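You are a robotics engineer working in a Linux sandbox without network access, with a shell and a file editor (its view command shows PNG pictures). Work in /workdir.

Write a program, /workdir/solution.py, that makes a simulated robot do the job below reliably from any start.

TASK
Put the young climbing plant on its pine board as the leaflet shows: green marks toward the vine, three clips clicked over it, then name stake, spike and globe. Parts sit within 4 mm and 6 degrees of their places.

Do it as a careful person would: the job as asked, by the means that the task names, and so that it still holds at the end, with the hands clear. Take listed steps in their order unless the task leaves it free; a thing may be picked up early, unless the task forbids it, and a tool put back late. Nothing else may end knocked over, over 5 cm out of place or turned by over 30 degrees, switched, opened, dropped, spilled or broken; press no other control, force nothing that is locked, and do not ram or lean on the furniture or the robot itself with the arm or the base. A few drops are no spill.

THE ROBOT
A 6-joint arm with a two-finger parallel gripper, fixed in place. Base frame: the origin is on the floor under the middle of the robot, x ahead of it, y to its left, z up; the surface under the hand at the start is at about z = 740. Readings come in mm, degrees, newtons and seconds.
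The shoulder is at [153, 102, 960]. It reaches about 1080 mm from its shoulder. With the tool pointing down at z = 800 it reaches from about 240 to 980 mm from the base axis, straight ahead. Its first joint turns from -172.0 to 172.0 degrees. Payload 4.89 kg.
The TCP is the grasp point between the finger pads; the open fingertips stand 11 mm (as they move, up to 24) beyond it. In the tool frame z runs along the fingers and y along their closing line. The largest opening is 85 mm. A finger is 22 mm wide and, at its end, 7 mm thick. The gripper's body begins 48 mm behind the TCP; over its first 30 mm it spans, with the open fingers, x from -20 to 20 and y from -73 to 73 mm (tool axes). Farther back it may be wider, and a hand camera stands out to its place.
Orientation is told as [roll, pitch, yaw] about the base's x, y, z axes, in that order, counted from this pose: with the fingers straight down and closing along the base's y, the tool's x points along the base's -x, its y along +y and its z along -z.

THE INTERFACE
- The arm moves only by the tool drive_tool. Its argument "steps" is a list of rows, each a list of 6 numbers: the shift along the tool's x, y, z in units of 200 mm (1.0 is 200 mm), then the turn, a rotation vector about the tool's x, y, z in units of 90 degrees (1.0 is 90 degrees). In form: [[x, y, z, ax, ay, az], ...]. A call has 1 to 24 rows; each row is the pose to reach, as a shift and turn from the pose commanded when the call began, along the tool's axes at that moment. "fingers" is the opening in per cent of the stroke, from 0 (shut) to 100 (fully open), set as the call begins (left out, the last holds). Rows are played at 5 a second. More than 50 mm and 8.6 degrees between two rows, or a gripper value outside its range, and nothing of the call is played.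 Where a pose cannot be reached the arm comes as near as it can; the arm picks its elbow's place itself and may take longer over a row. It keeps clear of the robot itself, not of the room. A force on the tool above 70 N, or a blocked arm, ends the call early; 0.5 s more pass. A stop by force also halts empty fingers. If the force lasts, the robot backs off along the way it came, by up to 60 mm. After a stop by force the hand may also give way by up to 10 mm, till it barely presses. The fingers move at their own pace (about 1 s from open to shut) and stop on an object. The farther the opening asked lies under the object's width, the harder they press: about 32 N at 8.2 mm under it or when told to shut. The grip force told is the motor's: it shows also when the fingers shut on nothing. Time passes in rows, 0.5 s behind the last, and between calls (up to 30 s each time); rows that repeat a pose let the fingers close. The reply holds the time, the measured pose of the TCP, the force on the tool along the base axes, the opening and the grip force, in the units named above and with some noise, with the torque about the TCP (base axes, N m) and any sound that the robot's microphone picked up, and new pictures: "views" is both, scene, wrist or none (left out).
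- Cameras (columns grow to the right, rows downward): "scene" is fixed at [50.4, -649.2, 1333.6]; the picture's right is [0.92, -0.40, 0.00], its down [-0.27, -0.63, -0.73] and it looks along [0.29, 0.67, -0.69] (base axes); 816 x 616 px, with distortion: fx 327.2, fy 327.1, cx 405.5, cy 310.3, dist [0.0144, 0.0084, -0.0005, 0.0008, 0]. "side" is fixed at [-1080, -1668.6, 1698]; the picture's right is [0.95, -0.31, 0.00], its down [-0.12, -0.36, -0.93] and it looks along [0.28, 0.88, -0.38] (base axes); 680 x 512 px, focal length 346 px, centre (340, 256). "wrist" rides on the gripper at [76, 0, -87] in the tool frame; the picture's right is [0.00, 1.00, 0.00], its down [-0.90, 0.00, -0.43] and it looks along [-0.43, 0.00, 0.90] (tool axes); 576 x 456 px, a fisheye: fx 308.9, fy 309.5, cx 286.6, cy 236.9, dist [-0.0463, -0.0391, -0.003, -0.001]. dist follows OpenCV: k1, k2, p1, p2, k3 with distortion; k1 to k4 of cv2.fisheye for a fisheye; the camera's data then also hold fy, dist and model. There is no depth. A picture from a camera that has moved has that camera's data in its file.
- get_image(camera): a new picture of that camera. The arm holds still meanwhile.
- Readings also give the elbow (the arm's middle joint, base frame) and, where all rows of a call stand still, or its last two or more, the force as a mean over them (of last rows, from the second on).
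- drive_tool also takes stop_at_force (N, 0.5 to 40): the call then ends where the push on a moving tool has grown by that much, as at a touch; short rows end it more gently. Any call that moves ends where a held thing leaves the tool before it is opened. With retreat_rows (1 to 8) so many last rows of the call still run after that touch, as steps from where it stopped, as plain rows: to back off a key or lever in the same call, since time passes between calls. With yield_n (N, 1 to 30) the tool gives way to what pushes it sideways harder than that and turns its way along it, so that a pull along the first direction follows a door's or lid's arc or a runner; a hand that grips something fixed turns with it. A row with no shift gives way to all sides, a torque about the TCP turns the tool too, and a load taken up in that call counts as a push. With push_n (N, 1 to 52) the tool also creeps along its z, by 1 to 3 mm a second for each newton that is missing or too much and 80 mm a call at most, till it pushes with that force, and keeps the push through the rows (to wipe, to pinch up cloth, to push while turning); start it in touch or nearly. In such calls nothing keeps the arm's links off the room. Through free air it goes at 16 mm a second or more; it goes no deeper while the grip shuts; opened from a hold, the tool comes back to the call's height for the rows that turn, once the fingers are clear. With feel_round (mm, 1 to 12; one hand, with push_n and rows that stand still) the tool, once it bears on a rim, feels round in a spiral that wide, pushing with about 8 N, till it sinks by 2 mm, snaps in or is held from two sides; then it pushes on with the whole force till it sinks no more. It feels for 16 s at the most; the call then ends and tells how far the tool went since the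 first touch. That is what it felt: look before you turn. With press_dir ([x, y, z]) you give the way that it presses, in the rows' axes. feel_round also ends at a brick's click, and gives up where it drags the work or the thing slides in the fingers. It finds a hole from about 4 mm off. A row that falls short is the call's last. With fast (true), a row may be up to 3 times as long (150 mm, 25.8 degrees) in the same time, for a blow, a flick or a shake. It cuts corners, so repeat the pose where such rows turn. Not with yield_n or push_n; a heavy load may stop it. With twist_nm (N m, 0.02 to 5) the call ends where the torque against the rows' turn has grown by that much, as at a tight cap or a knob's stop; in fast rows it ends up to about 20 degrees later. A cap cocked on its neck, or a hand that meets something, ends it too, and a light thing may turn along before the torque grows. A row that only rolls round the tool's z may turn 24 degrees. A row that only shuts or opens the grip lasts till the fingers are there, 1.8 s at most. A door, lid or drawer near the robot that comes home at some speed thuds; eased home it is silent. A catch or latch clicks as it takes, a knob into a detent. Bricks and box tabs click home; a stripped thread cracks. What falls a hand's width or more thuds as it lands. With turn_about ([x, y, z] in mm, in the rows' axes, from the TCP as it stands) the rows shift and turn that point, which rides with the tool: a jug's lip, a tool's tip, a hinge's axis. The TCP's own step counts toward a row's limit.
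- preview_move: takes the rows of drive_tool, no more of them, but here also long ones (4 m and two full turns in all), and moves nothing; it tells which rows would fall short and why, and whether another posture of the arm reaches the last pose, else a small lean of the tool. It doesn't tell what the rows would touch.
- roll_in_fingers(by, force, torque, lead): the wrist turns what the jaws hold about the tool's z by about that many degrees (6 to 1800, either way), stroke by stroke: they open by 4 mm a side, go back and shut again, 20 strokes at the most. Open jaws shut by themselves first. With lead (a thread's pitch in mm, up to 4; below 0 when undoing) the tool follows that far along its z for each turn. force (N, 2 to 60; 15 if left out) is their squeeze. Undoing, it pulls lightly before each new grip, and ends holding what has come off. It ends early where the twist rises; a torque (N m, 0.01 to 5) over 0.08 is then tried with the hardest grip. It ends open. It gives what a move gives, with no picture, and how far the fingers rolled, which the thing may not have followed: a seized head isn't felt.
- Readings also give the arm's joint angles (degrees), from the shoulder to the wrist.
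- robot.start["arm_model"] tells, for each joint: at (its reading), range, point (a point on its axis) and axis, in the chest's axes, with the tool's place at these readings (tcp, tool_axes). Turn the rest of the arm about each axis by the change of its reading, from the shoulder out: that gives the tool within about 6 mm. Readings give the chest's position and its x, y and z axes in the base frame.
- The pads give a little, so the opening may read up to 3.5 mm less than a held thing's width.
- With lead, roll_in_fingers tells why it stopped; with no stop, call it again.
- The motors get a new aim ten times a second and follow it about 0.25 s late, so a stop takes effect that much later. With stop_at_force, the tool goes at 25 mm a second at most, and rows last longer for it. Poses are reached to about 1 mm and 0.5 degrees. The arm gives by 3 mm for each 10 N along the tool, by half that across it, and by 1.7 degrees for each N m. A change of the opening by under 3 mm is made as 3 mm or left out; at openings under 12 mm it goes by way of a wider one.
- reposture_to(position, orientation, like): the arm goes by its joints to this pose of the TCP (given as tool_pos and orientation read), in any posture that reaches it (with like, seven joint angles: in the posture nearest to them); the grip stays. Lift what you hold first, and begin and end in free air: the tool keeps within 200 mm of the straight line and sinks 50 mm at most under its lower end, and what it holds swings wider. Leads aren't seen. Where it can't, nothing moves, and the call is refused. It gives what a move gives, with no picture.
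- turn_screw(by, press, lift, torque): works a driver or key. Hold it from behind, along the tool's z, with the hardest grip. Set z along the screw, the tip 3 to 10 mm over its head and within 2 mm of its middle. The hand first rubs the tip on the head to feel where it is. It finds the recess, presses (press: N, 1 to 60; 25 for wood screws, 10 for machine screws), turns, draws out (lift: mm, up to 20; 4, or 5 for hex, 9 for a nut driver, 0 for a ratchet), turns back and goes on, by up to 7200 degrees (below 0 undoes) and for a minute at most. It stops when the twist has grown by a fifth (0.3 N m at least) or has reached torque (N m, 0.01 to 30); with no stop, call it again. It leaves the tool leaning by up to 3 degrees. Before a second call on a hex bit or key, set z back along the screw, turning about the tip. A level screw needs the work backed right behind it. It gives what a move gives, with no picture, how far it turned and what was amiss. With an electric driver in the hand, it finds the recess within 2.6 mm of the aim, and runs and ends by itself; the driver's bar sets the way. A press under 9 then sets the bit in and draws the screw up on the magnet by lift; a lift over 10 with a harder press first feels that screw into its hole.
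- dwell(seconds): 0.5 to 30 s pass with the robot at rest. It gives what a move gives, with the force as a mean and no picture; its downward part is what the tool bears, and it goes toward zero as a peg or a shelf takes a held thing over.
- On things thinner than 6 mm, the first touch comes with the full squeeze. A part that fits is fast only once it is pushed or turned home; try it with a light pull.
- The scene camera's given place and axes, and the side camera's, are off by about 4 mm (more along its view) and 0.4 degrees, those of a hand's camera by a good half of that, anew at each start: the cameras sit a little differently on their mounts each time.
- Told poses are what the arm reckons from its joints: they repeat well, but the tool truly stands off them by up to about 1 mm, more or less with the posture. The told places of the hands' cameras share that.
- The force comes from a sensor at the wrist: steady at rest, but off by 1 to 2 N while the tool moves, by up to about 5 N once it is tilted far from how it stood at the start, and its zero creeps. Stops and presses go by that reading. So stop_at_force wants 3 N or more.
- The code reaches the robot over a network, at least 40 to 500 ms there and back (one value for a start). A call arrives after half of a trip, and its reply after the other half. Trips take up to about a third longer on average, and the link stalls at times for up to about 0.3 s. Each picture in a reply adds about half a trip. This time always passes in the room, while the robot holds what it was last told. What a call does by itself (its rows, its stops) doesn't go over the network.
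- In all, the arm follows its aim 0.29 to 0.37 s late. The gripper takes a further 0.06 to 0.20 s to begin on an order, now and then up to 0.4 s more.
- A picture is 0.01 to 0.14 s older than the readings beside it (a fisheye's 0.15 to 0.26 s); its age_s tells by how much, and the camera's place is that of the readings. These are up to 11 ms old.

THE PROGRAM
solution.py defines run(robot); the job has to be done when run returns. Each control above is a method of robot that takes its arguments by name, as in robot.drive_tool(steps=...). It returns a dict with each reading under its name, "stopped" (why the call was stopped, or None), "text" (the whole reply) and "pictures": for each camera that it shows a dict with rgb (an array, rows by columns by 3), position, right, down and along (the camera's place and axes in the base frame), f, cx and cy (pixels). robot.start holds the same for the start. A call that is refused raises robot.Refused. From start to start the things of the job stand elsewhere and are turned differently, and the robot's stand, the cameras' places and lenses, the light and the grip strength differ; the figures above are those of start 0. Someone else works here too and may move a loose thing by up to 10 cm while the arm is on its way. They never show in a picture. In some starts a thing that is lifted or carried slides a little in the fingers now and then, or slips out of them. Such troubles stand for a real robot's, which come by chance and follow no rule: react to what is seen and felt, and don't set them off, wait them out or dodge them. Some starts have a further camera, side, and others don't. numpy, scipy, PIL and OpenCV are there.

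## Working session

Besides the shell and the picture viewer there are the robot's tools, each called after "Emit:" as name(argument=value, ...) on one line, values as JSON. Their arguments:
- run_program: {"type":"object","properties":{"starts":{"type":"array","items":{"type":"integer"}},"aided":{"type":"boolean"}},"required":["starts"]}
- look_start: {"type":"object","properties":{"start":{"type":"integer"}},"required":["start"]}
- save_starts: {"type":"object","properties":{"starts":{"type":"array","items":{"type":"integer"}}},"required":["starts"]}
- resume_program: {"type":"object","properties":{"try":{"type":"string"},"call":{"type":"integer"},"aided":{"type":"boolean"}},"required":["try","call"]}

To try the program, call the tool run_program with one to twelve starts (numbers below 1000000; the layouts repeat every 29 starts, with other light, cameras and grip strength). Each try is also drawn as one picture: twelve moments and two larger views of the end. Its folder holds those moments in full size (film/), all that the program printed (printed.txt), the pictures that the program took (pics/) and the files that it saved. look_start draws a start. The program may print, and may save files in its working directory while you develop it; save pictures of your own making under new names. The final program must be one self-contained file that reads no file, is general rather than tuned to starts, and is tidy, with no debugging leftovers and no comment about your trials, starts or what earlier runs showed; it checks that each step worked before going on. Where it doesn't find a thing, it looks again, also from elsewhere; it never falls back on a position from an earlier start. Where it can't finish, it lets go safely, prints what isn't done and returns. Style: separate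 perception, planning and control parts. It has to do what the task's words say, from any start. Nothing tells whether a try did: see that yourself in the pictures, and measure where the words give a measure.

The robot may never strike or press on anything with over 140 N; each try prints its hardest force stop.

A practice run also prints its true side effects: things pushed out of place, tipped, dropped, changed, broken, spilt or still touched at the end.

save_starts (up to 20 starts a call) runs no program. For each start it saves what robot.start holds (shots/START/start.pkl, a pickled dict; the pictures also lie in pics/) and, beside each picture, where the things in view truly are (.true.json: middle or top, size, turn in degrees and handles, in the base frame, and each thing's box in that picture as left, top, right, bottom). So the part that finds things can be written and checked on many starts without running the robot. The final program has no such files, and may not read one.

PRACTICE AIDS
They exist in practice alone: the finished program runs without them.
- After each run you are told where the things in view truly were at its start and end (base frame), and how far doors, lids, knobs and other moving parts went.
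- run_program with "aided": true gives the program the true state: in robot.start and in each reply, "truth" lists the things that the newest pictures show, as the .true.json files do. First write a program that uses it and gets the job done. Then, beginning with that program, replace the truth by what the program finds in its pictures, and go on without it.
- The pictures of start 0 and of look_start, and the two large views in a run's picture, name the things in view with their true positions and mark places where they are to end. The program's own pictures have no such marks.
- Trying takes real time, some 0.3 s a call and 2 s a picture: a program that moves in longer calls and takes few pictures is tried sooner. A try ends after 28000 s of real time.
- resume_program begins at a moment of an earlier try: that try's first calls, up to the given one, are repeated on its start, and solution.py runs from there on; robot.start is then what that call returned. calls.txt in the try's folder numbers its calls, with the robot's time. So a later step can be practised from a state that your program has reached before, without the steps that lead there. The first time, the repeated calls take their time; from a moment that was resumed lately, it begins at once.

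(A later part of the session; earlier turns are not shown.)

```bash
cd /workdir; cat src/10_geometry.py src/20_parts.py
```

```text
import copy
import functools
import itertools
import math

import cv2
import numpy as np
from scipy import ndimage
from scipy.spatial import ConvexHull, cKDTree
from scipy.spatial.transform import Rotation

# ======================================================================================
# Geometry (millimetres and degrees throughout)
# ======================================================================================

X, Y, Z = np.eye(3)
TOOL_DOWN = np.diag([-1.0, 1.0, -1.0])


def unit(v):
    v = np.asarray(v, float)
    return v / np.linalg.norm(v, axis=-1, keepdims=True)


def wrap(angle):
    return (angle + 180.0) % 360.0 - 180.0


def heading(yaw):
    return np.array([math.cos(math.radians(yaw)), math.sin(math.radians(yaw)), 0.0])


def bearing(v):
    return math.degrees(math.atan2(v[1], v[0]))


def flat(v):
    return float(math.hypot(v[0], v[1]))


def rot_x(angle):
    c, s = math.cos(math.radians(angle)), math.sin(math.radians(angle))
    return np.array([[1, 0, 0], [0, c, -s], [0, s, c]])


def rot_y(angle):
    c, s = math.cos(math.radians(angle)), math.sin(math.radians(angle))
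    return np.array([[c, 0, s], [0, 1, 0], [-s, 0, c]])


def rot_z(angle):
    c, s = math.cos(math.radians(angle)), math.sin(math.radians(angle))
    return np.array([[c, -s, 0], [s, c, 0], [0, 0, 1]])


def rot_vec(vector):
    return cv2.Rodrigues(np.radians(np.asarray(vector, float)))[0]


def vec_of(rotation):
    return Rotation.from_matrix(rotation).as_rotvec(degrees=True)


def tool_axes(yaw, lean=0.0, roll=0.0):
    """Fingers pointing down, leaned forward along yaw, then rolled about themselves."""
    return rot_z(yaw) @ rot_y(-lean) @ TOOL_DOWN @ rot_z(roll)


class Pose:
    """A rigid frame: origin p, axes as the columns of R."""

    def __init__(self, p=(0, 0, 0), R=None):
        self.p = np.array(p, float)
        self.R = np.eye(3) if R is None else np.array(R, float)

    @staticmethod
    def upright(x, y, z, yaw=0.0):
        return Pose((x, y, z), rot_z(yaw))

    def __matmul__(self, other):
        return Pose(self.p + self.R @ other.p, self.R @ other.R)

    def __call__(self, points):
        return np.asarray(points, float) @ self.R.T + self.p

    def local(self, points):
        return (np.asarray(points, float) - self.p) @ self.R

    def inverse(self):
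        return Pose(-self.R.T @ self.p, self.R.T)

    def shifted(self, by):
        return Pose(self.p + by, self.R)

    def backed(self, distance):
        """Drawn back along the frame's own z."""
        return self.shifted(-distance * self.R[:, 2])

    def nudged(self, six):
        """Shifted along and turned about the frame's own axes."""
        return self @ Pose(six[:3], rot_vec(six[3:]))

    def toward(self, other, share):
        turn = vec_of(self.R.T @ other.R)
        return Pose(self.p + share * (other.p - self.p), self.R @ rot_vec(share * turn))

    def gap_to(self, other):
        cosine = (np.trace(self.R.T @ other.R) - 1) / 2
        return float(np.linalg.norm(other.p - self.p)), math.degrees(math.acos(np.clip(cosine, -1, 1)))

    def steps_to(self, other, step):
        """Evenly spaced poses up to another, at most `step` apart and turning gently."""
        shift, turn = self.gap_to(other)
        count = max(1, math.ceil(shift / step), math.ceil(turn / min(8.3, step / 2)))
        return [self.toward(other, (k + 1) / count) for k in range(count)]

    @property
    def yaw(self):
        return bearing(self.R[:, 0])

    @property
    def tilt(self):
        return math.degrees(math.acos(np.clip(self.R[2, 2], -1, 1)))


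def spaced(corners, step):
    """Points along a polyline, at most `step` apart."""
    corners = np.asarray(corners, float)
    runs = [np.linspace(a, b, max(1, math.ceil(np.linalg.norm(b - a) / step)), endpoint=False)
            for a, b in zip(corners, corners[1:])]
    return np.vstack(runs + [corners[-1:]])


def box_points(low, high, step):
    axes = [np.linspace(a, b, math.ceil((b - a) / step) + 1) for a, b in zip(low, high)]
    return np.stack(np.meshgrid(*axes), axis=-1).reshape(-1, 3)


def ring_points(radius, z, count, centre=(0, 0)):
    turn = np.linspace(0, 2 * np.pi, count, endpoint=False)
    return np.column_stack([centre[0] + radius * np.cos(turn), centre[1] + radius * np.sin(turn), np.full(count, float(z))])


def extruded(outline, low, high, axis=2):
    """The corners of a convex outline drawn out along an axis."""
    return np.vstack([np.insert(np.array(outline, float), axis, level, axis=1) for level in (low, high)])


def turned(profile, count=24):
    """The corners of a convex body of revolution about z, from (radius, z) pairs."""
    return np.vstack([ring_points(radius, z, count) for radius, z in profile])


def rod(a, b, radius):
    """The corners of a round rod."""
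    along = unit(np.subtract(b, a))
    side = unit(np.cross(along, Y if abs(along[1]) < 0.8 else X))
    ring = ring_points(radius, 0, 10) @ np.array([side, np.cross(along, side), along])
    return np.vstack([ring + a, ring + b])


def skin(pieces, step):
    """Points about `step` apart on the faces of convex pieces."""
    points = []
    for piece in pieces:
        for a, b, c in piece[ConvexHull(piece).simplices]:
            count = math.ceil(1.5 * max(np.linalg.norm(a - b), np.linalg.norm(a - c), np.linalg.norm(b - c)) / step)
            u, v = np.triu_indices(count + 1)
            points.append(a + np.outer(u, b - a) / count + np.outer(count - v, c - a) / count)
    points = np.vstack(list(pieces) + points)
    return points[np.unique(np.round(points / step), axis=0, return_index=True)[1]]


class Blob:
    """An obstacle: points that each stand for a small ball, grouped in cells for speed."""

    CELL = 30.0

    def __init__(self, points, radius):
        self.points = np.asarray(points, float)
        self.radius = np.broadcast_to(np.asarray(radius, float), len(self.points))
        self.centre = (self.points.min(axis=0) + self.points.max(axis=0)) / 2
        self.reach = np.linalg.norm(self.points - self.centre, axis=1).max() + self.radius.max()
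        self.cell = np.unique(np.round(self.points / self.CELL), axis=0, return_inverse=True)[1].ravel()
        members = [self.cell == cell for cell in range(self.cell.max() + 1)]
        self.hubs = np.array([self.points[member].mean(axis=0) for member in members])
        spans = np.linalg.norm(self.points - self.hubs[self.cell], axis=1) + self.radius
        self.spans = np.array([spans[member].max() for member in members])
        self.tree, self.frame = cKDTree(self.points), Pose()

    def placed(self, pose):
        other = copy.copy(self)
        other.points, other.centre, other.hubs = pose(self.points), pose(self.centre), pose(self.hubs)
        other.frame = pose @ self.frame
        return other

    def joined(self, other):
        return Blob(np.vstack([self.points, other.points]), np.r_[self.radius, other.radius])

    def distance(self, points):
        gap, index = self.tree.query(self.frame.local(points))
        return gap - self.radius[index]

    def least(self, distance, limit):
        """The least value of a distance function on this obstacle, or `limit` where that is lower."""
        near = (distance(self.hubs) - self.spans < limit)[self.cell]
        return min(limit, (distance(self.points[near]) - self.radius[near]).min()) if near.any() else limit


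# ======================================================================================
# The kit: shapes of its parts, and where each belongs
# ======================================================================================
# Mat: origin in the middle of its top, x away from the robot; it carries wooden holders.
# Pot: origin under its middle, x from the round hole toward the board's slot.
# Board: origin at its tip, z toward its top, green marks on the -x face.
# Plant: origin under the root plug, the vine on the +x side.
# Clip: origin in its middle, the tab on the -x side, the arms toward +x.
# Stake, spike, globe: origin at the tip, z up; the stake's plate faces -x.

MAT_TOP, MAT_THICK, MAT_HALF = 749.0, 9.0, (160.0, 420.0)
POT_RIM, POT_RADIUS, SOIL = 125.0, 77.0, 109.0
NOTCHES = (145.0, 215.0, 285.0)
BOARD_IN_POT = Pose((30, 0, 30))
PLANT_IN_POT = Pose((-16, 0, 62))
STAKE_IN_POT = Pose((-30, 47.2, 75))
SPIKE_IN_POT = Pose((-28.6, -47.2, 55))
GLOBE_IN_SPIKE = Pose((0, 0, 40))
STAKE_IN_HOLDER = Pose((-91, -350, 4))
CLIP_HOME = -13.0
CLIPS = ("clip 1", "clip 2", "clip 3")
ROUND = ("spike", "globe")
PARTS = ("pot", "board", "plant") + CLIPS + ("stake",) + ROUND

VINE = [(10, 0, 50), (24.5, 0, 70), (35, 0, 84), (36.3, 0, 104), (36.3, 0, 200), (36, 0, 285)]
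STALKS = [[(30, 0, 80), (31, 10, 91), (33, 22, 104), (34, 34, 114), (36, 48, 125)],
          [(36, 0, 218), (36, 10, 226), (35, 21, 235), (33, 32, 240), (33, 44, 244)],
          [(36, 0, 285), (34, 6, 297), (32, 13, 305), (31, 21, 312)],
          [(30, 0, 80), (31, -10, 91), (32, -20, 101), (36, -30, 109), (41, -41, 116)],
          [(36, 0, 148), (35, -10, 158), (34, -21, 170), (33, -32, 179), (34, -49, 190)],
          [(36, 0, 285), (35, -8, 291), (34, -18, 299), (33, -27, 304), (32, -40, 308)]]
# Each leaf: base, tip, reach of its upper half, reach of its lower half, bow of its midrib.
LEAVES = [[(36, 48, 127), (19, 120, 78), (-3, 16, 22), (-25.5, -14, -17), (2, 0, 3)],
          [(33, 44, 244), (19, 127, 181), (-6, 20, 25), (-31.5, -16, -17.5), (2, 0, 6)],
          [(30.5, 21.5, 312.5), (22, 67.5, 335), (-1, -6.5, 13.5), (-15, 3.5, -11.5), (0, -4.5, 0)],
          [(41, -40, 117.5), (36, -109, 79), (-2, -14.5, 22.5), (-25, 7, -15), (2, -1, 5)],
          [(34.5, -49.5, 191), (23, -128, 140), (-6, -13, 26), (-31, 15, -22), (2.5, 0, 5)],
          [(32, -40, 308), (20, -117, 260), (-2, -14.5, 26.5), (-28, 15.5, -18), (0, 0, 4.5)]]


def kind_of(name):
    return name.split()[0]


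def parent_of(name):
    """What a part is put into."""
    return "board" if name in CLIPS else "spike" if name == "globe" else "pot"


def seat_of(name, poses):
    """Where a part belongs, given the pot and what is in it so far."""
    pot = poses["pot"]
    if name in CLIPS:
        return poses["board"] @ Pose((CLIP_HOME, 0, NOTCHES[CLIPS.index(name)]))
    if name in ROUND:
        seat = Pose(poses["spike"](GLOBE_IN_SPIKE.p) if name == "globe" else pot(SPIKE_IN_POT.p), pot.R)
        return seat @ Pose(R=rot_z(-21))
    return pot @ {"board": BOARD_IN_POT, "plant": PLANT_IN_POT, "stake": STAKE_IN_POT}[name]


def misfit(name, poses):
    """How far a part is from its place, and by how much it is turned."""
    error = seat_of(name, poses).inverse() @ poses[name]
    return float(np.linalg.norm(error.p)), error.tilt if name in ROUND else Pose().gap_to(error)[1]


def leaf_lines(leaf, count=11):
    """The midrib and the two edges of a leaf."""
    base, tip, upper, lower, bow = np.array(leaf, float)
    s = np.linspace(0, 1, count)[:, None]
    width = np.abs(np.sin(np.pi * s ** 0.8)) ** 0.9
    midrib = base + s * (tip - base) + 4 * s * (1 - s) * bow
    return midrib, midrib + width * upper, midrib + width * lower


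def leaf_points(leaf):
    midrib, upper, lower = leaf_lines(leaf, 19)
    return np.vstack([spaced(rib, 6.0) for rib in zip(upper, midrib, lower)])


def board_pieces():
    levels = [(0, 7), (16, 15)]
    for notch in NOTCHES:
        levels += [(notch - 8.75, 15), (notch - 8.75, 13), (notch + 8.75, 13), (notch + 8.75, 15)]
    levels += [(400, 15)]
    pieces = []
    for low, high in zip(levels, levels[1:]):
        if high[0] > low[0]:
            cuts = spaced([low, high], 32.0)
            pieces += [extruded([(-u, a), (u, a), (v, b), (-v, b)], -6, 6, 0) for (a, u), (b, v) in zip(cuts, cuts[1:])]
    return pieces


def clip_pieces():
    half = [[(-7, 6), (-7, 12), (-2.5, 16.6), (-0.5, 16.6), (-0.5, 9.3), (-3.5, 6)],
            [(-0.5, 9.3), (-0.5, 16.6), (6.3, 16.6), (6.3, 9.3)],
            [(6.3, 13.3), (6.3, 16.6), (21, 16.6), (21, 13.3)]]
    outlines = [[(-21, -6), (-21, 6), (-3.5, 6), (-3.5, -6)]] + half + [np.array(outline) * (1, -1) for outline in half]
    return [extruded(outline, -7, 7) for outline in outlines]


def leaf_pieces(leaf):
    midrib, upper, lower = leaf_lines(leaf, 7)
    return [np.vstack([midrib, edge, midrib + (0.3, 0, 0.3)]) for edge in (upper, lower)]


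def pot_walls():
    profile = [(75, 0, SOIL), (76, 0, SOIL), (72.5, 0, POT_RIM - 2), (72.5, 0, POT_RIM), (POT_RADIUS, 0, POT_RIM)]
    ribs = [np.array(profile) @ rot_z(yaw).T for yaw in range(0, 361, 15)]
    return [turned([(60, 0), (72, SOIL)])] + [np.vstack(pair) for pair in zip(ribs, ribs[1:])]


def patch(x, y, half_x, half_y, z, height=0.05):
    """A flat rectangle, such as the mouth of a slot, or a block."""
    return extruded([(x + u * half_x, y + v * half_y) for u in (-1, 1) for v in (-1, 1)], z, z + height)


def disc(x, y, radius, z):
    return turned([(radius, z), (radius, z + 0.05)], 24 + int(radius) // 2) + (x, y, 0)


def coloured(colour, pieces):
    return [(colour, piece) for piece in pieces]


PLUG = turned([(20, 0), (25.8, 51)], 36)
BALL = turned([(24 * math.sin(a), 72 - 24 * math.cos(a)) for a in np.radians(np.arange(7.5, 180, 15))])
MARKS = [extruded([(u * 12, notch + v * 5.75) for u in (-1, 1) for v in (-1, 1)], -6.05, -6, 0)
         for notch in NOTCHES]
HOLES = [patch(30.1, 0, 6.7, 15.7, SOIL), disc(-16.1, 0, 26.5, SOIL),
         patch(-30, 47.2, 3.75, 7.75, SOIL), disc(-28.6, -47.2, 12.65, SOIL)]
HOLDERS = [patch(-110, 90, 24, 6, 0, 12), patch(-110, 330, 24, 6, 0, 12), patch(-91, -350, 12, 17, 0, 22),
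           turned([(31.5, 0), (31.5, 20)]) + (31, 251, 0), turned([(17, 0), (17, 34)]) + (40, -190, 0),
           turned([(14.5, 0), (14.5, 30)]) + (40, -291, 0)]
PIECES = {
    "holders": coloured("wood", HOLDERS),
    "open pads": coloured("dark", [patch(0, side * 43.6, 11, 0.72, -24.9, 37) for side in (-1, 1)]),
    "mat": [("grey", patch(0, 0, *MAT_HALF, -0.05))],
    "pot": coloured("hole", HOLES) + [("soil", disc(0, 0, 73.5, SOIL))] + coloured("wall", pot_walls()),
    "board": coloured("pale", board_pieces()) + coloured("green", MARKS),
    "plant": ([("dark", PLUG)] + coloured("green", [rod(a, b, 2.8) for a, b in zip(VINE, VINE[1:])])
              + coloured("leaf", [piece for leaf in LEAVES for piece in leaf_pieces(leaf)])),
    "clip": coloured("green", clip_pieces()),
    "stake": coloured("pale", [extruded([(-2, 0), (2, 0), (6, 5), (6, 60), (-6, 60), (-6, 5)], -1, 1, 0),
                               extruded([(-23, 60), (23, 60), (23, 88), (-23, 88)], -1, 1, 0)]),
    "spike": coloured("clay", [turned([(3.5, 0), (4.3, 2), (11.5, 56)]), turned([(14, 55.5), (15, 57), (15, 77), (14, 78)])]),
    "globe": coloured("blue", [turned([(4.5, 0), (6.5, 3), (6.7, 50)]), BALL]),
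}

BLOBS = {name: Blob(skin([piece for _, piece in PIECES[name]], 4.5), 0.5) for name in ("clip", "stake", "spike", "globe")}
BLOBS["board"] = Blob(skin(board_pieces(), 7.0), 1.0)
BLOBS["pot"] = (Blob(turned(np.linspace((60, 0), (72, SOIL), 12), 44), 1.0)
                .joined(Blob(turned([(74, POT_RIM - 9), (75, POT_RIM - 2)], 80), 2.0)))
FOLIAGE = (Blob(np.vstack([spaced(stalk, 4.0) for stalk in STALKS]), 2.0)
           .joined(Blob(np.vstack([leaf_points(leaf) for leaf in LEAVES]), 0.0)))
BLOBS["plant"] = Blob(skin([PLUG], 7.0), 0.5).joined(Blob(spaced(VINE, 4.0), 3.2)).joined(FOLIAGE)
HOLDER_BLOBS = [Blob(skin([holder], 6.0), 1.0) for holder in HOLDERS]
```

```bash
cd /workdir; cat src/60_control.py src/70_handling.py
```

```text
# ======================================================================================
# Control: moving the arm and the fingers
# ======================================================================================

class Trouble(Exception):
    """A step did not work out."""


class Dropped(Trouble):
    """What the fingers held has left them."""


class Moved(Trouble):
    """The pot is no longer where it was."""


class Arm:
    """Drives the robot by poses in the base frame and keeps its latest readings."""

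    def __init__(self, robot):
        self.robot = robot
        self.reply = robot.start
        self.aim = self.pose
        self.trail = []
        self.sounds = []
        self.empty_under = None

    @property
    def pose(self):
        turn = Rotation.from_euler("xyz", self.reply["orientation"], degrees=True).as_matrix()
        return Pose(self.reply["tool_pos"], turn @ TOOL_DOWN)

    @property
    def opening(self):
        return float(self.reply["grip_width"])

    def _note(self, reply):
        self.reply = {**self.reply, **reply}
        self.sounds += [line[6:].strip() for line in reply["text"].splitlines() if line.startswith("heard:")]

    def _check_grip(self):
        if self.empty_under is not None and self.opening < self.empty_under:
            self.empty_under = None
            raise Dropped("it slipped out of the fingers")

    def picture(self):
        self._note(self.robot.get_image(camera="wrist"))
        self._check_grip()
        return self.reply["pictures"]["wrist"]

    def play(self, poses, **options):
        """Plays poses as rows. False where the call was stopped or fell short."""
        poses = [row for a, b in zip([self.aim] + poses, poses) for row in a.steps_to(b, 49)]
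        for first in range(0, len(poses), 24):
            part = [self.aim] + poses[first:first + 24]
            rows = [np.r_[self.aim.local(pose.p) / 200, vec_of(self.aim.R.T @ pose.R) / 90].tolist() for pose in part[1:]]
            try:
                self._note(self.robot.drive_tool(steps=rows, **options))
            except self.robot.Refused as refusal:
                raise Trouble(f"a move was refused: {refusal}") from refusal
            gaps = np.array([self.pose.gap_to(pose) for pose in part])
            arrived = not self.reply["stopped"] and np.all(gaps[-1] < (8, 4))
            self.aim = part[-1] if arrived else self.pose
            self.trail += part[:np.argmin(gaps @ (1, 3))]
            self._check_grip()
            if not arrived:
                return False
        return True

    def line(self, goal, step=20.0, **options):
        """A straight move in rows of at most `step`."""
        return self.play(self.aim.steps_to(goal, step) + [goal], **options)

    def settle(self, goal, step=15.0):
        """A straight move through free air that ends with the readings on the goal."""
        for _ in range(3):
            if not self.line(goal, step):
                raise Trouble("the arm was held up")
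            self.aim = self.pose
            shift, turn = self.aim.gap_to(goal)
            if shift < 0.35 and turn < 0.2:
                break

    def retrace(self, is_clear):
        """Goes back the way it came, up to the first pose that is clear."""
        way = [self.aim]
        while self.trail and len(way) < 40 and not is_clear(way[-1]):
            way.append(self.trail.pop())
        rest = list(self.trail)
        self.play([row for a, b in zip(way, way[1:]) for row in a.steps_to(b, 12)])
        self.trail = rest

    def grip(self, opening):
        self.play([self.aim] * 4, fingers=float(np.clip(opening / 0.85, 0, 100)))
        return self.opening

    def watch_grip(self, asked):
        """From now on, fingers that close much further, or as far as was asked of them, have lost their load."""
        self.empty_under = max(self.opening - 3, asked + 0.8)

    def release(self, opening):
        self.empty_under = None
        self.grip(opening)


# ======================================================================================
# Control: looking, picking and placing
# ======================================================================================

# Views for a close look: distance, heading and lean. The heading counts from a part's own where it has a front.
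CLOSE_VIEWS = {"pot": [(220, 30, 0), (200, -50, 20)], "board": [(260, 0, 0)], "plant": [(250, 35, 25)],
               "clip": [(190, 0, -10)], "stake": [(190, -40, 20), (190, 40, 20)],
               "spike": [(210, 40, 10)], "globe": [(220, 40, 10)]}
# Views for a second look at a part in the pot; the heading counts from the pot's.
SIDE_VIEWS = [(215, 45, 35), (215, -45, 35)]
# Headings, from its bearing, and leans of the views round a spot where a part may lie in any way.
ROUND_VIEWS = [(65, 20), (0, -15), (-65, 20)]


class Handler:
    """Moves the hand about, keeps the scene up to date from its camera, and picks and places parts."""

    def __init__(self, robot):
        self.arm = Arm(robot)
        self.planner = Planner(Kinematics(robot.start))
        self.scene = Scene()
        self.origin, self.last_known = None, {}
        self.lens = Lens(self.arm.pose.inverse() @ camera_pose(robot.start["pictures"]["wrist"]))

    @property
    def world(self):
        """The planner, up to date with the scene."""
        self.planner.learn(self.scene)
        return self.planner

    @property
    def known_world(self):
        """A planner that takes no heed of parts that are unaccounted for."""
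        world = self.world.supposing(self.world.load)
        world.floor = MAT_TOP
        return world

    def travel(self, goal, opening=None):
        """Goes to a pose round the obstacles. False where there is no way."""
        narrowing = opening is not None and opening < self.arm.opening - 1
        if narrowing:
            self.arm.grip(opening)
        if self.world.floor > max(MAT_TOP, self.arm.aim.p[2] - 30):
            self.rise()
        rows = self.world.path(self.arm.aim, goal, max(self.arm.opening, opening or 0))
        if rows is None:
            return False
        options = {} if opening is None or narrowing else {"fingers": opening / 0.85}
        if not self.arm.play(rows + [goal], **options):
            raise Trouble("the arm was held up")
        return True

    def rise(self):
        """Takes the hand up above everything, as straight as the known obstacles allow."""
        world, aim = self.known_world, self.arm.aim
        for reach, swing in ((np.clip(flat(aim.p), 400, 620), 0), (480, 0), (480, -25), (480, 25)):
            yaw = bearing(aim.p) + swing
            goal = Pose(reach * heading(yaw) + 1260 * Z, tool_axes(yaw))
            rows = world.room(goal, self.arm.opening) > 20 and world.path(aim, goal, self.arm.opening)
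            if rows and self.arm.play(rows + [goal]):
                return
        raise Trouble("found no way up")

    def back_out(self):
        """Goes back the way it came till the hand has room."""
        world = self.known_world
        self.arm.retrace(lambda pose: world.room(pose, self.arm.opening, plenty=13) > 12)

    def withdraw(self):
        """Draws the hand slowly out from under whatever may lean on it."""
        goal = withdrawal(self.known_world, self.arm.aim, self.arm.opening)
        if goal is None:
            self.back_out()
        else:
            self.arm.line(goal, 12)

    def look(self, target=None):
        """A picture from here, in which the held part is refitted and the other parts are checked."""
        view = View(self.arm.picture(), self.lens, self.arm.pose, self.arm.opening)
        if self.scene.held:
            self.scene.weigh(view)
        if self.scene.mat is not None:
            self.scene.follow(view, target)
        return view

    def look_at(self, point, distance, yaw, lean, target=None):
        """A picture of a point from the best free viewpoint near the wished one; None where there is none."""
        opening = None if self.scene.held else 85
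        poses = viewpoints(self.world, point, distance, yaw, lean, opening or self.arm.opening)
        poses = (pose for pose in poses if target in (None, "pot") or self.scene.in_sight(target, pose(CAMERA_PLACE), point))
        for pose in itertools.islice(poses, 4):
            if self.travel(pose, opening):
                return self.look(target)
        return None

    def survey(self, swing=0.0):
        """Pictures of the whole mat from above."""
        mat = self.scene.mat
        sides = sorted((-300, -100, 100, 300), reverse=bool(mat.local(self.arm.aim.p)[1] > 0))
        views = [self.look_at(mat((130, side, 0)), 530, mat.yaw + swing, 0) for side in sides]
        return [view for view in views if view]

    def look_round(self, name, point):
        """Pictures of a point from three sides."""
        distance = 190 + 0.8 * SHAPES[kind_of(name)].reach
        views = [self.look_at(point, distance, bearing(point) + yaw, lean) for yaw, lean in ROUND_VIEWS]
        return [view for view in views if view]

    def search(self, name):
        """Finds a part anywhere on the bench, looking again from other directions while it stays hidden."""
        scene = self.scene
        for swing in (0, -40, 40):
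            views = self.survey(swing)
            if views and (scene.find(name, views) or name != "pot" and scene.find_fallen(name, views)):
                return
            if name in self.last_known:
                point = self.last_known.pop(name)
                views = self.look_round(name, point)
                if views and scene.refind(name, views, point):
                    return
        raise Trouble(f"could not find the {name}")

    def look_closely(self, name):
        """The usual close pictures of a part, and whether they all show it at its believed pose."""
        scene, views = self.scene, []
        in_pot = name in scene.potted or name == "pot" and scene.potted
        for distance, yaw, lean in SIDE_VIEWS if in_pot else CLOSE_VIEWS[kind_of(name)]:
            pose, point = scene.poses["pot" if in_pot else name], scene.landmark(name)
            front = pose.yaw if in_pot or name in ("plant", "stake") and pose.tilt < 30 else bearing(point)
            view = self.look_at(point, distance, front + yaw, lean, name)
            if view is not None:
                views.append(view)
                if not scene.track(name, views):
                    return [view], False
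        return views, bool(views)

    def locate(self, name, thorough=False):
        """Close pictures that agree on where a part is; follows it where it has been moved or has fallen."""
        scene = self.scene
        for _ in range(5):
            if name not in scene.poses:
                self.search(name)
            point = scene.landmark(name)
            views, seen = self.look_closely(name)
            if seen and scene.is_plain(name) and not thorough:
                return views
            if name in scene.potted:
                scene.potted.remove(name)
            if not seen and views and scene.find(name, views, point) and flat(scene.landmark(name) - point) > 12:
                continue
            views += self.look_round(name, point)
            if not (views and scene.refind(name, views, point)):
                self.search(name)
            elif flat(scene.landmark(name) - point) < 50:
                return views
        raise Trouble(f"could not get a clear look at the {name}")

    def options(self, name, grasps):
        """Ways to take a part; one in the pot only as it was put in."""
        part = self.scene.poses[name]
        if name not in self.scene.potted:
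            return pick_options(self.world, name, part, grasps)
        front = seat_of(name, self.scene.poses).R[:, 0]
        return [option for option in pick_options(self.world, name, part, grasps, PARTS) if (part @ option[0]).R[:, 0] @ front > 0.97]

    def pick(self, name, views, options):
        """Grasps and lifts a part. False, with the hand clear and empty, where it wasn't there as expected."""
        scene, arm = self.scene, self.arm
        for stance, grasp, _ in options[:4]:
            planned = scene.poses[name]
            if self.travel(planned @ stance @ grasp.standoff, grasp.spread):
                break
        else:
            raise Trouble(f"found no way to the {name}")
        if not scene.track(name, views + [self.look(name)], 3.0) or planned.gap_to(scene.poses[name])[0] > 6:
            return False
        part, standoff = scene.poses[name] @ stance, arm.aim
        tool = part @ grasp.pose
        if self.world.supposing(**{name: None}).room(tool, grasp.spread, ["floor", *scene.potted, "pot"]) < 0:
            return False
        arm.settle(tool.toward(part @ grasp.standoff, 0.35))
        arm.line(tool, 5, stop_at_force=5)
        if arm.pose.gap_to(tool)[0] > 3 or not -grasp.give < arm.grip(grasp.shut) - grasp.width < 2.5:
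            arm.grip(grasp.spread)
            arm.line(standoff, 12)
            return False
        arm.watch_grip(grasp.shut)
        scene.lifted(name, grasp.pose.inverse())
        self.origin = part
        if not arm.line(lift_of(self.world, arm.aim, upward_of(name, part), arm.opening), 10):
            raise Trouble(f"the {name} did not come up")
        self.look()
        return True

    def take(self, name):
        """Picks a part up in a grasp that can seat it, first shifting it or its neighbour where need be."""
        misses = 0
        for _ in range(7):
            views = self.locate(name, thorough=misses > 1)
            seat = seat_of(name, self.scene.poses)
            options = self.options(name, [grasp for grasp in GRASPS[kind_of(name)] if entry_room(self.world, name, seat, grasp) > 0])
            if best_room(options) < ROOMY and self.make_room(name, best_room(options), views):
                continue
            if not options:
                raise Trouble(f"the {name} cannot be grasped where it is")
            if self.pick(name, views, options):
                return
            misses += 1
        raise Trouble(f"could not pick up the {name}")

    def make_room(self, name, room, views=None):
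        """Tries to move a hemmed-in or fallen part, or else its neighbour, to a better place. False where that would not help."""
        scene = self.scene
        other = name not in scene.potted and part_to_shift(self.world, name, scene.loose, room)
        if other:
            views = views if views and other == name else self.locate(other)
            options = shifting_options(self.world, other, scene.poses[other])
            if options and self.pick(other, views, options):
                self.set_aside()
        return bool(other)

    def set_aside(self):
        """Stands the held part up, or lays it on a free spot, or else back where it was."""
        scene, name = self.scene, self.scene.held
        for seat in itertools.islice(standing_seats(self.world, name, scene.hold, self.arm.opening), 6):
            if self.travel(self.tool_for(seat @ STOWING.outside[0])):
                return self.insert(STOWING, lambda view: seat, potted=False)
        spots = free_spots(self.world, scene.poses["pot"], name, scene.hold) if name in CLIPS + ROUND else ()
        if not any(self.put_down(spot) for spot in itertools.chain(itertools.islice(spots, 6), [self.origin])):
            raise Trouble(f"found no place to put down the {name}")

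    def put_down(self, spot):
        """Lowers the held part till it bears, and lets go. False where the way isn't free."""
        scene, arm = self.scene, self.arm
        upward = upward_of(scene.held, spot)
        if not self.travel(self.tool_for(spot.shifted(50 * upward))):
            return False
        self.look()
        if self.world.supposing().room(self.tool_for(spot), arm.opening + 14, ["floor"]) < 1:
            return False
        arm.settle(self.tool_for(spot.shifted(35 * upward)))
        arm.line(self.tool_for(spot), 5, stop_at_force=4)
        arm.release(arm.opening + 14)
        scene.released(arm.pose @ scene.hold)
        arm.line(arm.aim.backed(55), 12)
        return True

    def tool_for(self, part):
        """The tool pose that brings the held part to a pose."""
        return part @ self.scene.hold.inverse()

    def insert(self, entry, sight, potted=True):
        """From the first pose of an entry, leads the held part to the seat that `sight` gives, and lets go of it there."""
        scene, arm = self.scene, self.arm
        seat = sight(self.look())
        for pose in entry.outside[1:]:
            arm.settle(self.tool_for(seat @ pose))
        for nudge in entry.nudges:
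            seat = sight(self.look())
            passed = [self.tool_for(seat @ entry.outside[-1].shifted(nudge))]
            arm.settle(passed[0])
            for pose in entry.inside:
                if not arm.line(self.tool_for(seat @ pose.shifted(nudge)), 4, stop_at_force=4.5):
                    break
                passed.append(arm.aim)
            if self.is_home(seat, entry, sight):
                part = arm.pose @ scene.hold
                arm.release(arm.opening + entry.slack)
                scene.released(part, potted)
                arm.line(entry.way_out(arm.aim, seat), 12)
                return
            for pose in passed[::-1]:
                arm.line(pose, 6)
        raise Trouble(f"the {scene.held} does not go in")

    def is_home(self, seat, entry, sight):
        """Whether the held part has gone deep enough; a clip is looked at for that."""
        if self.scene.held not in CLIPS:
            return entry.home[0] < seat.local((self.arm.pose @ self.scene.hold).p)[2] < entry.home[1]
        x, y, z = sight(self.look()).local((self.arm.pose @ self.scene.hold).p)
        return x > -4.5 and abs(y) < 2 and abs(z) < 3
```

```bash
cd /workdir; cat src/90_job.py src/37_scene.py
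```

```text
# ======================================================================================
# The job
# ======================================================================================

class Job(Handler):
    """The steps of the leaflet, each checked before the next."""

    def __init__(self, robot):
        super().__init__(robot)
        self.done = []

    def find_bench(self):
        """Rises above everything and finds the mat and the parts."""
        arm, scene, views = self.arm, self.scene, []
        arm.line(Pose((*arm.aim.p[:2], max(1200, arm.aim.p[2])), arm.aim.R), 30, fingers=100)
        first = float(np.clip(bearing(arm.aim.p), -35, 55))
        for yaw in [first] + sorted((-40, 10, 60), key=lambda yaw: abs(yaw - first))[1:]:
            if self.travel(Pose(500 * heading(yaw) + 1260 * Z, tool_axes(yaw))):
                views.append(self.look())
                mat, score = find_mat(views)
                if score > 0.7:
                    break
        if not views or score < 0.35:
            raise Trouble("could not find the mat")
        self.lens.cast = colour_cast(views, mat)
        scene.mat = mat
        views = self.survey()
        self.lens.centre_on_pads(views)
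        scene.fit_mat(views, 12.0)
        self.lens.cast = colour_cast(views, scene.mat)
        missing = [name for name in PARTS if not scene.find(name, views)]
        for name in missing:
            if name in UNSEEN_FLOORS:
                self.search(name)
        self.locate("pot")

    def turn_pot(self):
        """Turns the pot by its rim till the arm can reach every step of the job."""
        arm, scene = self.arm, self.scene
        for _ in range(5):
            pot = scene.poses["pot"]
            goal = best_pot_pose(self.world, pot)
            shift, turn = pot.gap_to(goal)
            if shift < 8 and turn < 3.5:
                return
            stroke = rim_stroke(self.world, pot, goal)
            if stroke is None or not self.travel(stroke[0].backed(55), RIM_SPREAD):
                raise Trouble("found no way to turn the pot")
            if scene.track("pot", [self.look("pot")]) and pot.gap_to(scene.poses["pot"])[0] < 4:
                arm.line(stroke[0], 6, stop_at_force=5)
                if 2 < arm.grip(0) < 9:
                    held = arm.pose.inverse() @ pot
                    arm.play(stroke[1:] + stroke[-1:])
                    scene.place("pot", arm.pose @ held)
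                arm.grip(RIM_SPREAD)
                arm.line(arm.aim.backed(55), 15)
            self.locate("pot")
        raise Trouble("the pot would not turn")

    def clear_round_pot(self):
        """Moves those parts into the open that would be hard to take once board and plant stand in the pot."""
        poses = self.scene.poses
        for name in CLIPS + ROUND:
            for _ in range(3):
                if name not in poses or flat(poses[name].p - poses["pot"].p) > 260:
                    break
                room = best_room(pick_options(once_planted(self.world, poses["pot"]), name, poses[name], GRASPS[kind_of(name)]))
                if room >= ROOMY or not self.make_room(name, room):
                    break

    def sight_seat(self, name, view):
        """The seat of a part, from a fresh fit of what it goes into."""
        scene, parent = self.scene, parent_of(name)
        seen = scene.track("pot", [view], 3.0)
        if parent != "pot":
            seen = scene.track(parent, [view], 4.0)
        if not seen:
            raise Moved(f"the {parent} is not where it was")
        return seat_of(name, scene.poses)

    def seat(self, name):
        """Takes a part, puts it in its place and looks whether it sits there; a crooked one is set a second time."""
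        scene, entry = self.scene, ENTRIES[kind_of(name)]
        for again in (False, True):
            if name in scene.potted and self.sits(name):
                return
            if scene.held != name:
                self.take(name)
            if not self.travel(self.tool_for(seat_of(name, scene.poses) @ entry.outside[0])):
                raise Trouble(f"found no way to bring the {name} to the pot")
            self.insert(entry, functools.partial(self.sight_seat, name))
        if not self.sits(name):
            print(f"The {name} may sit crooked.")

    def sits(self, name):
        """Whether a part that has been let go in the pot is within its tolerance, by one view or, in doubt, by more."""
        scene, views = self.scene, []
        for wish in [None] + SIDE_VIEWS:
            view = self.look(name) if wish is None else self.look_at(scene.landmark(name), wish[0], scene.poses["pot"].yaw + wish[1], wish[2], name)
            if view is None:
                continue
            scene.track("pot", [view], 3.0)
            if parent_of(name) != "pot":
                scene.track(parent_of(name), [view], 4.0)
            if scene.track(name, views + [view]):
                views.append(view)
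                shift, turn = misfit(name, scene.poses)
                if name in CLIPS + ROUND or shift < 3.8 and turn < (3.5 if len(views) == 1 else 5.0):
                    return True
        if not views:
            scene.forget(name)
            raise Trouble(f"the {name} is not in its place")
        return False

    def easiest_clip(self, name):
        """Gives the name of the next clip to the loose one that is easiest to take."""
        def ease(other):
            rooms = [[room for _, _, room in self.options(other, grasps)] for grasps in (GRASPS["clip"], SHIFTING_GRASPS["clip"][:6])]
            return 2 * min(max(rooms[0], default=0), 10) + min(max(rooms[1], default=0), 10)

        loose = [other for other in CLIPS if other in self.scene.poses and other not in self.scene.potted]
        if name in loose:
            self.scene.swap(name, max(loose, key=ease))

    def click(self, name):
        """Squeezes a seated clip and the board together till the clip snaps home."""
        arm, scene, pinch = self.arm, self.scene, PINCHES[name]
        for _ in range(3):
            if not self.travel(seat_of(name, scene.poses) @ pinch.standoff, pinch.spread):
                raise Trouble(f"found no way to squeeze {name}")
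            standoff, view = arm.aim, self.look()
            self.sight_seat(name, view)
            scene.track(name, [view], 3.0)
            tool = pinch_pose(name, scene.poses)
            arm.settle(tool.backed(30))
            arm.line(tool, 5, stop_at_force=5)
            heard = len(arm.sounds)
            for squeeze in (3.5, 7, 10.5, 14) if arm.pose.gap_to(tool)[0] < 3 else ():
                arm.grip(pinch.width - squeeze)
                if any("snap" in sound for sound in arm.sounds[heard:]):
                    break
            arm.grip(pinch.spread)
            arm.line(standoff, 12)
            if any("snap" in sound for sound in arm.sounds[heard:]):
                scene.place(name, seat_of(name, scene.poses))
                return
        raise Trouble(f"{name} did not click")

    def fit_clip(self, name):
        if name not in self.scene.potted:
            if self.scene.held != name:
                self.easiest_clip(name)
            self.seat(name)
        self.click(name)

    def attempt(self, label, step, *names):
        """Runs a step; after trouble, gets clear and runs it again."""
        for remaining in (3, 2, 1, 0):
            try:
                step(*names)
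                self.done.append(label)
                return
            except Trouble as trouble:
                print(f"{label}: {trouble}")
                if not remaining:
                    raise
                self.recover(trouble)

    def recover(self, trouble):
        """Gets clear after trouble and brings the scene up to date."""
        scene = self.scene
        if isinstance(trouble, Dropped):
            return self.get_clear_of_dropped()
        self.back_out()
        if "pot" in scene.poses:
            self.locate("pot")
            if isinstance(trouble, Moved) and assembly_room(self.world, scene.poses["pot"]) < 0:
                if scene.held:
                    self.set_aside()
                self.turn_pot()

    def get_clear_of_dropped(self):
        """Draws the hand away from a part that has left the fingers, and notes where to look for that."""
        arm, scene, name = self.arm, self.scene, self.scene.held
        last = arm.pose @ scene.hold
        seat = seat_of(name, scene.poses) if parent_of(name) in scene.poses else None
        seated = seat is not None and flat(last.p - seat.p) < 6
        scene.released(seat if seated else None, seated)
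        self.last_known[name] = np.append(last(SHAPES[kind_of(name)].centre)[:2], MAT_TOP + 40)
        if name in ("board", "plant") and not seated:
            self.withdraw()
        else:
            arm.grip(GRASPS[kind_of(name)][0].width + ENTRIES[kind_of(name)].slack)
            self.back_out()

    def work(self):
        self.attempt("look", self.find_bench)
        self.attempt("pot", self.turn_pot)
        self.attempt("clearing", self.clear_round_pot)
        for name in PARTS[1:]:
            self.attempt(name, self.fit_clip if name in CLIPS else self.seat, name)

    def stand_clear(self):
        """Puts down whatever is still held, and takes the hand up and away."""
        for step in (self.back_out, self.set_aside, self.rise):
            try:
                if self.scene.held or step != self.set_aside:
                    step()
            except Dropped:
                self.scene.released(None)
            except Trouble as trouble:
                print(f"Standing clear: {trouble}")


def run(robot):
    job = Job(robot)
    try:
        job.work()
    except Trouble:
        print("Not done:", ", ".join(name for name in PARTS[1:] if name not in job.done))
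    job.stand_clear()


# ======================================================================================
# Perception: what is believed of the parts
# ======================================================================================

# The share of a part's edges that a picture has to show.
CONVINCING = {"pot": 0.55, "board": 0.5, "plant": 0.45, "clip": 0.55, "stake": 0.55, "spike": 0.55, "globe": 0.55}
FAINT = 0.38
# The share from which on a close look leaves no doubt.
CLEAR = {"pot": 0.0, "board": 0.8, "plant": 0.68, "clip": 0.8, "stake": 0.7, "spike": 0.75, "globe": 0.75}
# How far the filled pot, and each part in it, may stray along and about its own axes.
PLAY = {"pot": (0.4, 0.4, 0.4, 0.02, 0.02, 0.3),
        "board": (0.8, 0.8, 0.4, 0.8, 0.8, 0.6), "plant": (1.0, 1.0, 2.0, 1.0, 0.3, 4.0), "clip": (2.5, 1.0, 1.0, 2, 2, 3),
        "stake": (0.5, 0.5, 0.3, 0.7, 1.0, 2.0), "spike": (0.4, 0.4, 0.8, 0.7, 0.7, 0.01), "globe": (0.6, 0.6, 1.0, 1.5, 1.5, 0.01)}


def convincing(name, sighting):
    """Whether the newest view of a sighting bears it out."""
    return sighting.counts[-1] >= 12 and sighting.shares[-1] >= CONVINCING[kind_of(name)]


def unspun(pose):
    """The pose of a round part without the turn about its own axis, which can't be seen."""
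    yaw = bearing(pose.R[:, 2])
    return Pose(pose.p, rot_z(yaw) @ rot_y(pose.tilt) @ rot_z(-yaw if pose.tilt < 30 else 0))


class Scene:
    """The believed poses of the mat and the parts, and of the part in the hand."""

    def __init__(self):
        self.mat = None
        self.poses, self.shares = {}, {}
        self.potted = []
        self.held, self.hold = None, None

    @property
    def loose(self):
        return {name: pose for name, pose in self.poses.items() if name not in self.potted}

    def screens(self, *names):
        """The things that may hide the named parts."""
        things = [(SHAPES[kind_of(other)], pose) for other, pose in self.poses.items() if other not in names]
        return things + [(SHAPES["holders"], self.mat)]

    def in_sight(self, name, eye, target):
        return not any(shape.hides(pose.local(eye), pose.local([target]))[0] for shape, pose in self.screens(name))

    def centre(self, name):
        return self.poses[name](SHAPES[kind_of(name)].centre)

    def landmark(self, name):
        """The point of a part that is best looked at."""
        return self.poses[name]({"pot": (0, 0, SOIL), "plant": (15, 0, 70)}.get(name, SHAPES[kind_of(name)].centre))

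    def place(self, name, pose):
        """Notes a part's pose; it takes along what has been put into it."""
        for other in [other for other in self.potted if parent_of(other) == name]:
            self.place(other, pose @ self.poses[name].inverse() @ self.poses[other])
        if name in CLIPS and pose.tilt > 90:
            pose = pose @ Pose(R=rot_x(180))
        self.poses[name] = unspun(pose) if name in ROUND else pose

    def accept(self, name, sighting):
        self.place(name, sighting.pose)
        self.shares[name] = sighting.share

    def is_usual(self, name, pose):
        """Whether a pose is one of those in which a part usually rests."""
        local = self.mat.inverse() @ pose
        if name == "stake" and local.gap_to(STAKE_IN_HOLDER)[0] < 8:
            return True
        return any(abs(local.p[2] - ground(local.p) - rest.p[2]) < 2.5 and abs(local.tilt - rest.tilt) < 4
                   for rest, _, _ in RESTS[kind_of(name)])

    def is_plain(self, name):
        """Whether a part is in the pot, or was last seen clearly and resting as usual."""
        return name in self.potted or self.shares[name] >= CLEAR[kind_of(name)] and self.is_usual(name, self.poses[name])

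    def swap(self, one, other):
        for known in (self.poses, self.shares):
            known[one], known[other] = known[other], known[one]

    def lifted(self, name, hold):
        self.held, self.hold = name, hold
        self.forget(name)

    def released(self, pose, potted=False):
        """Notes where the held part was let go; None where that is unknown."""
        if pose is not None:
            self.place(self.held, pose)
        self.potted += [self.held] * potted
        self.held, self.hold = None, None

    def forget(self, name):
        del self.poses[name]
        self.potted = [other for other in self.potted if other != name]

    def fit_mat(self, views, slack):
        freedom = (15, 15, 0.01, 0.01, 0.01, 2)
        self.mat = fit_shape(SHAPES["mat"], views, self.mat, freedom, self.screens(), slack).pose

    def fit(self, name, views, guess, freedom, slack=4.0, frame=None):
        return fit_shape(SHAPES[kind_of(name)], views, guess, freedom, self.screens(name), slack, frame)

    def fit_resting(self, name, views, guess, slack=5.0):
        """Fits a part that rests on the bench, level if that explains the views, else at any slant."""
        kind = kind_of(name)
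        pivot = Pose(guess.p if guess.tilt < 30 else guess(SHAPES[kind].centre))
        beside = (np.abs(self.mat.local(pivot.p)[:2]) - MAT_HALF).max()
        if guess.tilt > 30 or kind == "stake":
            best = self.fit(name, views, guess, (6, 6, 1.0, 3, 3, 8), slack, pivot)
        else:
            height = MAT_TOP - MAT_THICK * (beside > 0) + RESTS[kind][0][0].p[2]
            level = Pose.upright(*guess.p[:2], height, guess.yaw)
            if name == "pot" and self.potted:
                return self.fit_filled_pot(views, level, slack)
            best = self.fit(name, views, level, (8, 8, 0.4, 0.1, 0.1, 8), slack, Pose(level.p))
        odd = kind == "clip" and beside > -25 or not self.is_usual(name, guess)
        if name != "pot" and (odd or best.share < (0.65 if len(views) == 1 else CLEAR[kind])):
            for start in (guess, best.pose):
                other = self.fit(name, views, start, (8, 8, 4, 10, 10, 8), slack, pivot)
                best = other if other.share > best.share + (0.02 if odd else 0.1) else best
        return best

    def fit_filled_pot(self, views, guess, slack):
        """Fits the pot together with what stands in it."""
        within = {name: self.poses["pot"].inverse() @ self.poses[name] for name in ["pot"] + self.potted}
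        pieces = [(material, pose(corners)) for name, pose in within.items() for material, corners in PIECES[kind_of(name)]]
        return fit_shape(Shape(pieces), views, guess, (8, 8, 0.1, 0.02, 0.02, 8), self.screens(*within), slack)

    def track(self, name, views, slack=5.0):
        """Refits a part near its believed pose. False where the newest view doesn't show it there."""
        guess = self.poses[name]
        if name in self.potted:
            guess = guess if name == "plant" else seat_of(name, self.poses)
            sighting = self.fit(name, views, guess, PLAY[kind_of(name)], slack)
        elif name == "pot" and self.potted:
            steady = Pose.upright(*guess.p[:2], MAT_TOP, guess.yaw)
            sighting = self.fit(name, views, steady, PLAY["pot"], min(slack, 3.0))
            if sighting.share < 0.75:
                moved = self.fit(name, views, self.fit_resting(name, views, guess, 7.0).pose, PLAY["pot"], 2.0)
                sighting = moved if moved.count > 60 and moved.share > sighting.share + 0.1 else sighting
        else:
            sighting = self.fit_resting(name, views, guess, slack)
        seen = convincing(name, sighting) or self._faintly_there(name, views[-1], sighting)
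        if seen:
            self.accept(name, sighting)
        return seen

    def _faintly_there(self, name, view, sighting):
        """Whether a view that shows few of a part's edges, as in glare, at least doesn't show it better nearby."""
        if sighting.counts[-1] < 12 or sighting.shares[-1] < FAINT:
            return False
        rival = self.fit(name, [view], sighting.pose, (10, 10, 0.5, 0.5, 0.5, 10), 10.0, Pose(sighting.pose.p))
        return rival.share < sighting.shares[-1] + 0.15

    def find(self, name, views, near=None, doubt=0.1):
        """Searches the whole bench, or the surroundings of a point, for a part; `doubt` raises the bar."""
        kind = kind_of(name)
        chart = Chart(views, self.mat, *self._area(name, near), 2.5)
        guesses = [(score, guess) for score, guess in chart.guesses(kind, 8 if kind == "clip" else 3) if score > 0.25]
        if kind == "stake":
            guesses.insert(0, (0.6, self.mat @ STAKE_IN_HOLDER))
        if name == "pot" and self.potted:
            guesses += [(score, Pose(guess.p, self.poses["pot"].R @ rot_z(turn)))
                        for score, guess in guesses for turn in (0, 10, -10, 22, -22)]
        return self._choose(name, guesses, lambda guess: self.fit_resting(name, views, guess, 7.0), CONVINCING[kind] + doubt)

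    def find_fallen(self, name, views, near=None, bar=0.0):
        """Searches for a part that may lie in any way and on anything; its share has to beat `bar`."""
        kind = kind_of(name)
        middle, half = self._area(name, near)
        top = 420 if near is not None or kind in ("board", "plant") else 160
        volume = Volume(views, self.mat, np.append(middle - half, -MAT_THICK), np.append(middle + half, top), self.screens(name))

        def fit(guess):
            return self.fit(name, views, guess, np.full(6, 8.0), 7.0, Pose(guess(SHAPES[kind].centre)))

        return self._choose(name, volume.guesses(kind, 8), fit, max(bar, CONVINCING[kind] + 0.08), enough=2.0)

    def refind(self, name, views, near):
        """The pose near a point that explains several views best, be the part upright or fallen."""
        seen = name in self.poses and self.track(name, views) or self.find(name, views, near)
        share = self.shares[name] if seen else 0.0
        if name != "pot" and len(views) > 1 and share < CLEAR[kind_of(name)] + 0.05:
            return self.find_fallen(name, views, near, share + 0.04) or seen
        return seen

    def _area(self, name, near):
        """The middle and the half sides of the area to be searched, in the mat's frame."""
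        if near is None:
            return np.array([20, 0]), np.array([260, 560])
        return self.mat.local(near)[:2], np.full(2, 140 + SHAPES[kind_of(name)].reach)

    def _choose(self, name, guesses, fit, bar, enough=1.5):
        """Accepts the best of the fitted guesses that shows enough of its edges, above the bench and at a free place."""
        best, found = 0.0, None
        for score, guess in guesses:
            if best < min(enough, score + 1) and not self._taken(name, guess):
                sighting = fit(guess)
                sunk = sighting.pose(BLOBS[kind_of(name)].points)[:, 2].min() < MAT_TOP - MAT_THICK - 6
                if (sighting.count >= 15 and sighting.share >= bar and score + sighting.share > best
                        and not sunk and not self._taken(name, sighting.pose)):
                    best, found = score + sighting.share, sighting
        if found:
            self.accept(name, found)
        return found is not None

    def _taken(self, name, pose):
        """Whether another part is already known to be there."""
        centre = pose(SHAPES[kind_of(name)].centre)
        return any(np.linalg.norm(self.centre(other) - centre) < 18 for other in self.poses if other != name)

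    def follow(self, view, but=None):
        """Looks for the small loose parts that are no longer where this view should show them."""
        for name in [name for name in self.loose if name != but and name in CLIPS + ROUND]:
            matches = Matches(view, SHAPES[kind_of(name)], self.poses[name], self.screens(name), 3)
            near = np.linalg.norm(self.centre(name) - view.pose.p) < 400
            if near and matches.count >= 30 and matches.share() < 0.3 and not self.track(name, [view]):
                self.find(name, [view], self.centre(name), doubt=0.25)

    def weigh(self, view):
        """Refits the part in the hand, which may have slid. False where the view doesn't show it there."""
        shape, guess = SHAPES[kind_of(self.held)], view.tool @ self.hold
        frame = view.tool @ Pose((0, 0, 14))
        best = fit_shape(shape, [view], guess, np.ones(6), slack=0.0)
        near = fit_shape(shape, [view], guess, (1.0, 0.3, 1.0, 0.7, 1.0, 0.7), slack=2.5, frame=frame)
        best = near if near.share > best.share + (-0.02 if self.held == "globe" else 0.04) else best
        if best.share < 0.75:
            floor = best.share + 0.15
            for tilt in (0, -8, 8):
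                start = frame.nudged((0, 0, 0, 0, tilt, 0)) @ frame.inverse() @ guess
                other = fit_shape(shape, [view], start, (8, 0.6, 8, 2, 12, 2), slack=9.0, frame=frame)
                best = other if other.share > max(floor, best.share) else best
        if convincing(self.held, best):
            self.hold = view.tool.inverse() @ best.pose
        view.screens.append((shape, view.tool @ self.hold))
        return convincing(self.held, best)
```

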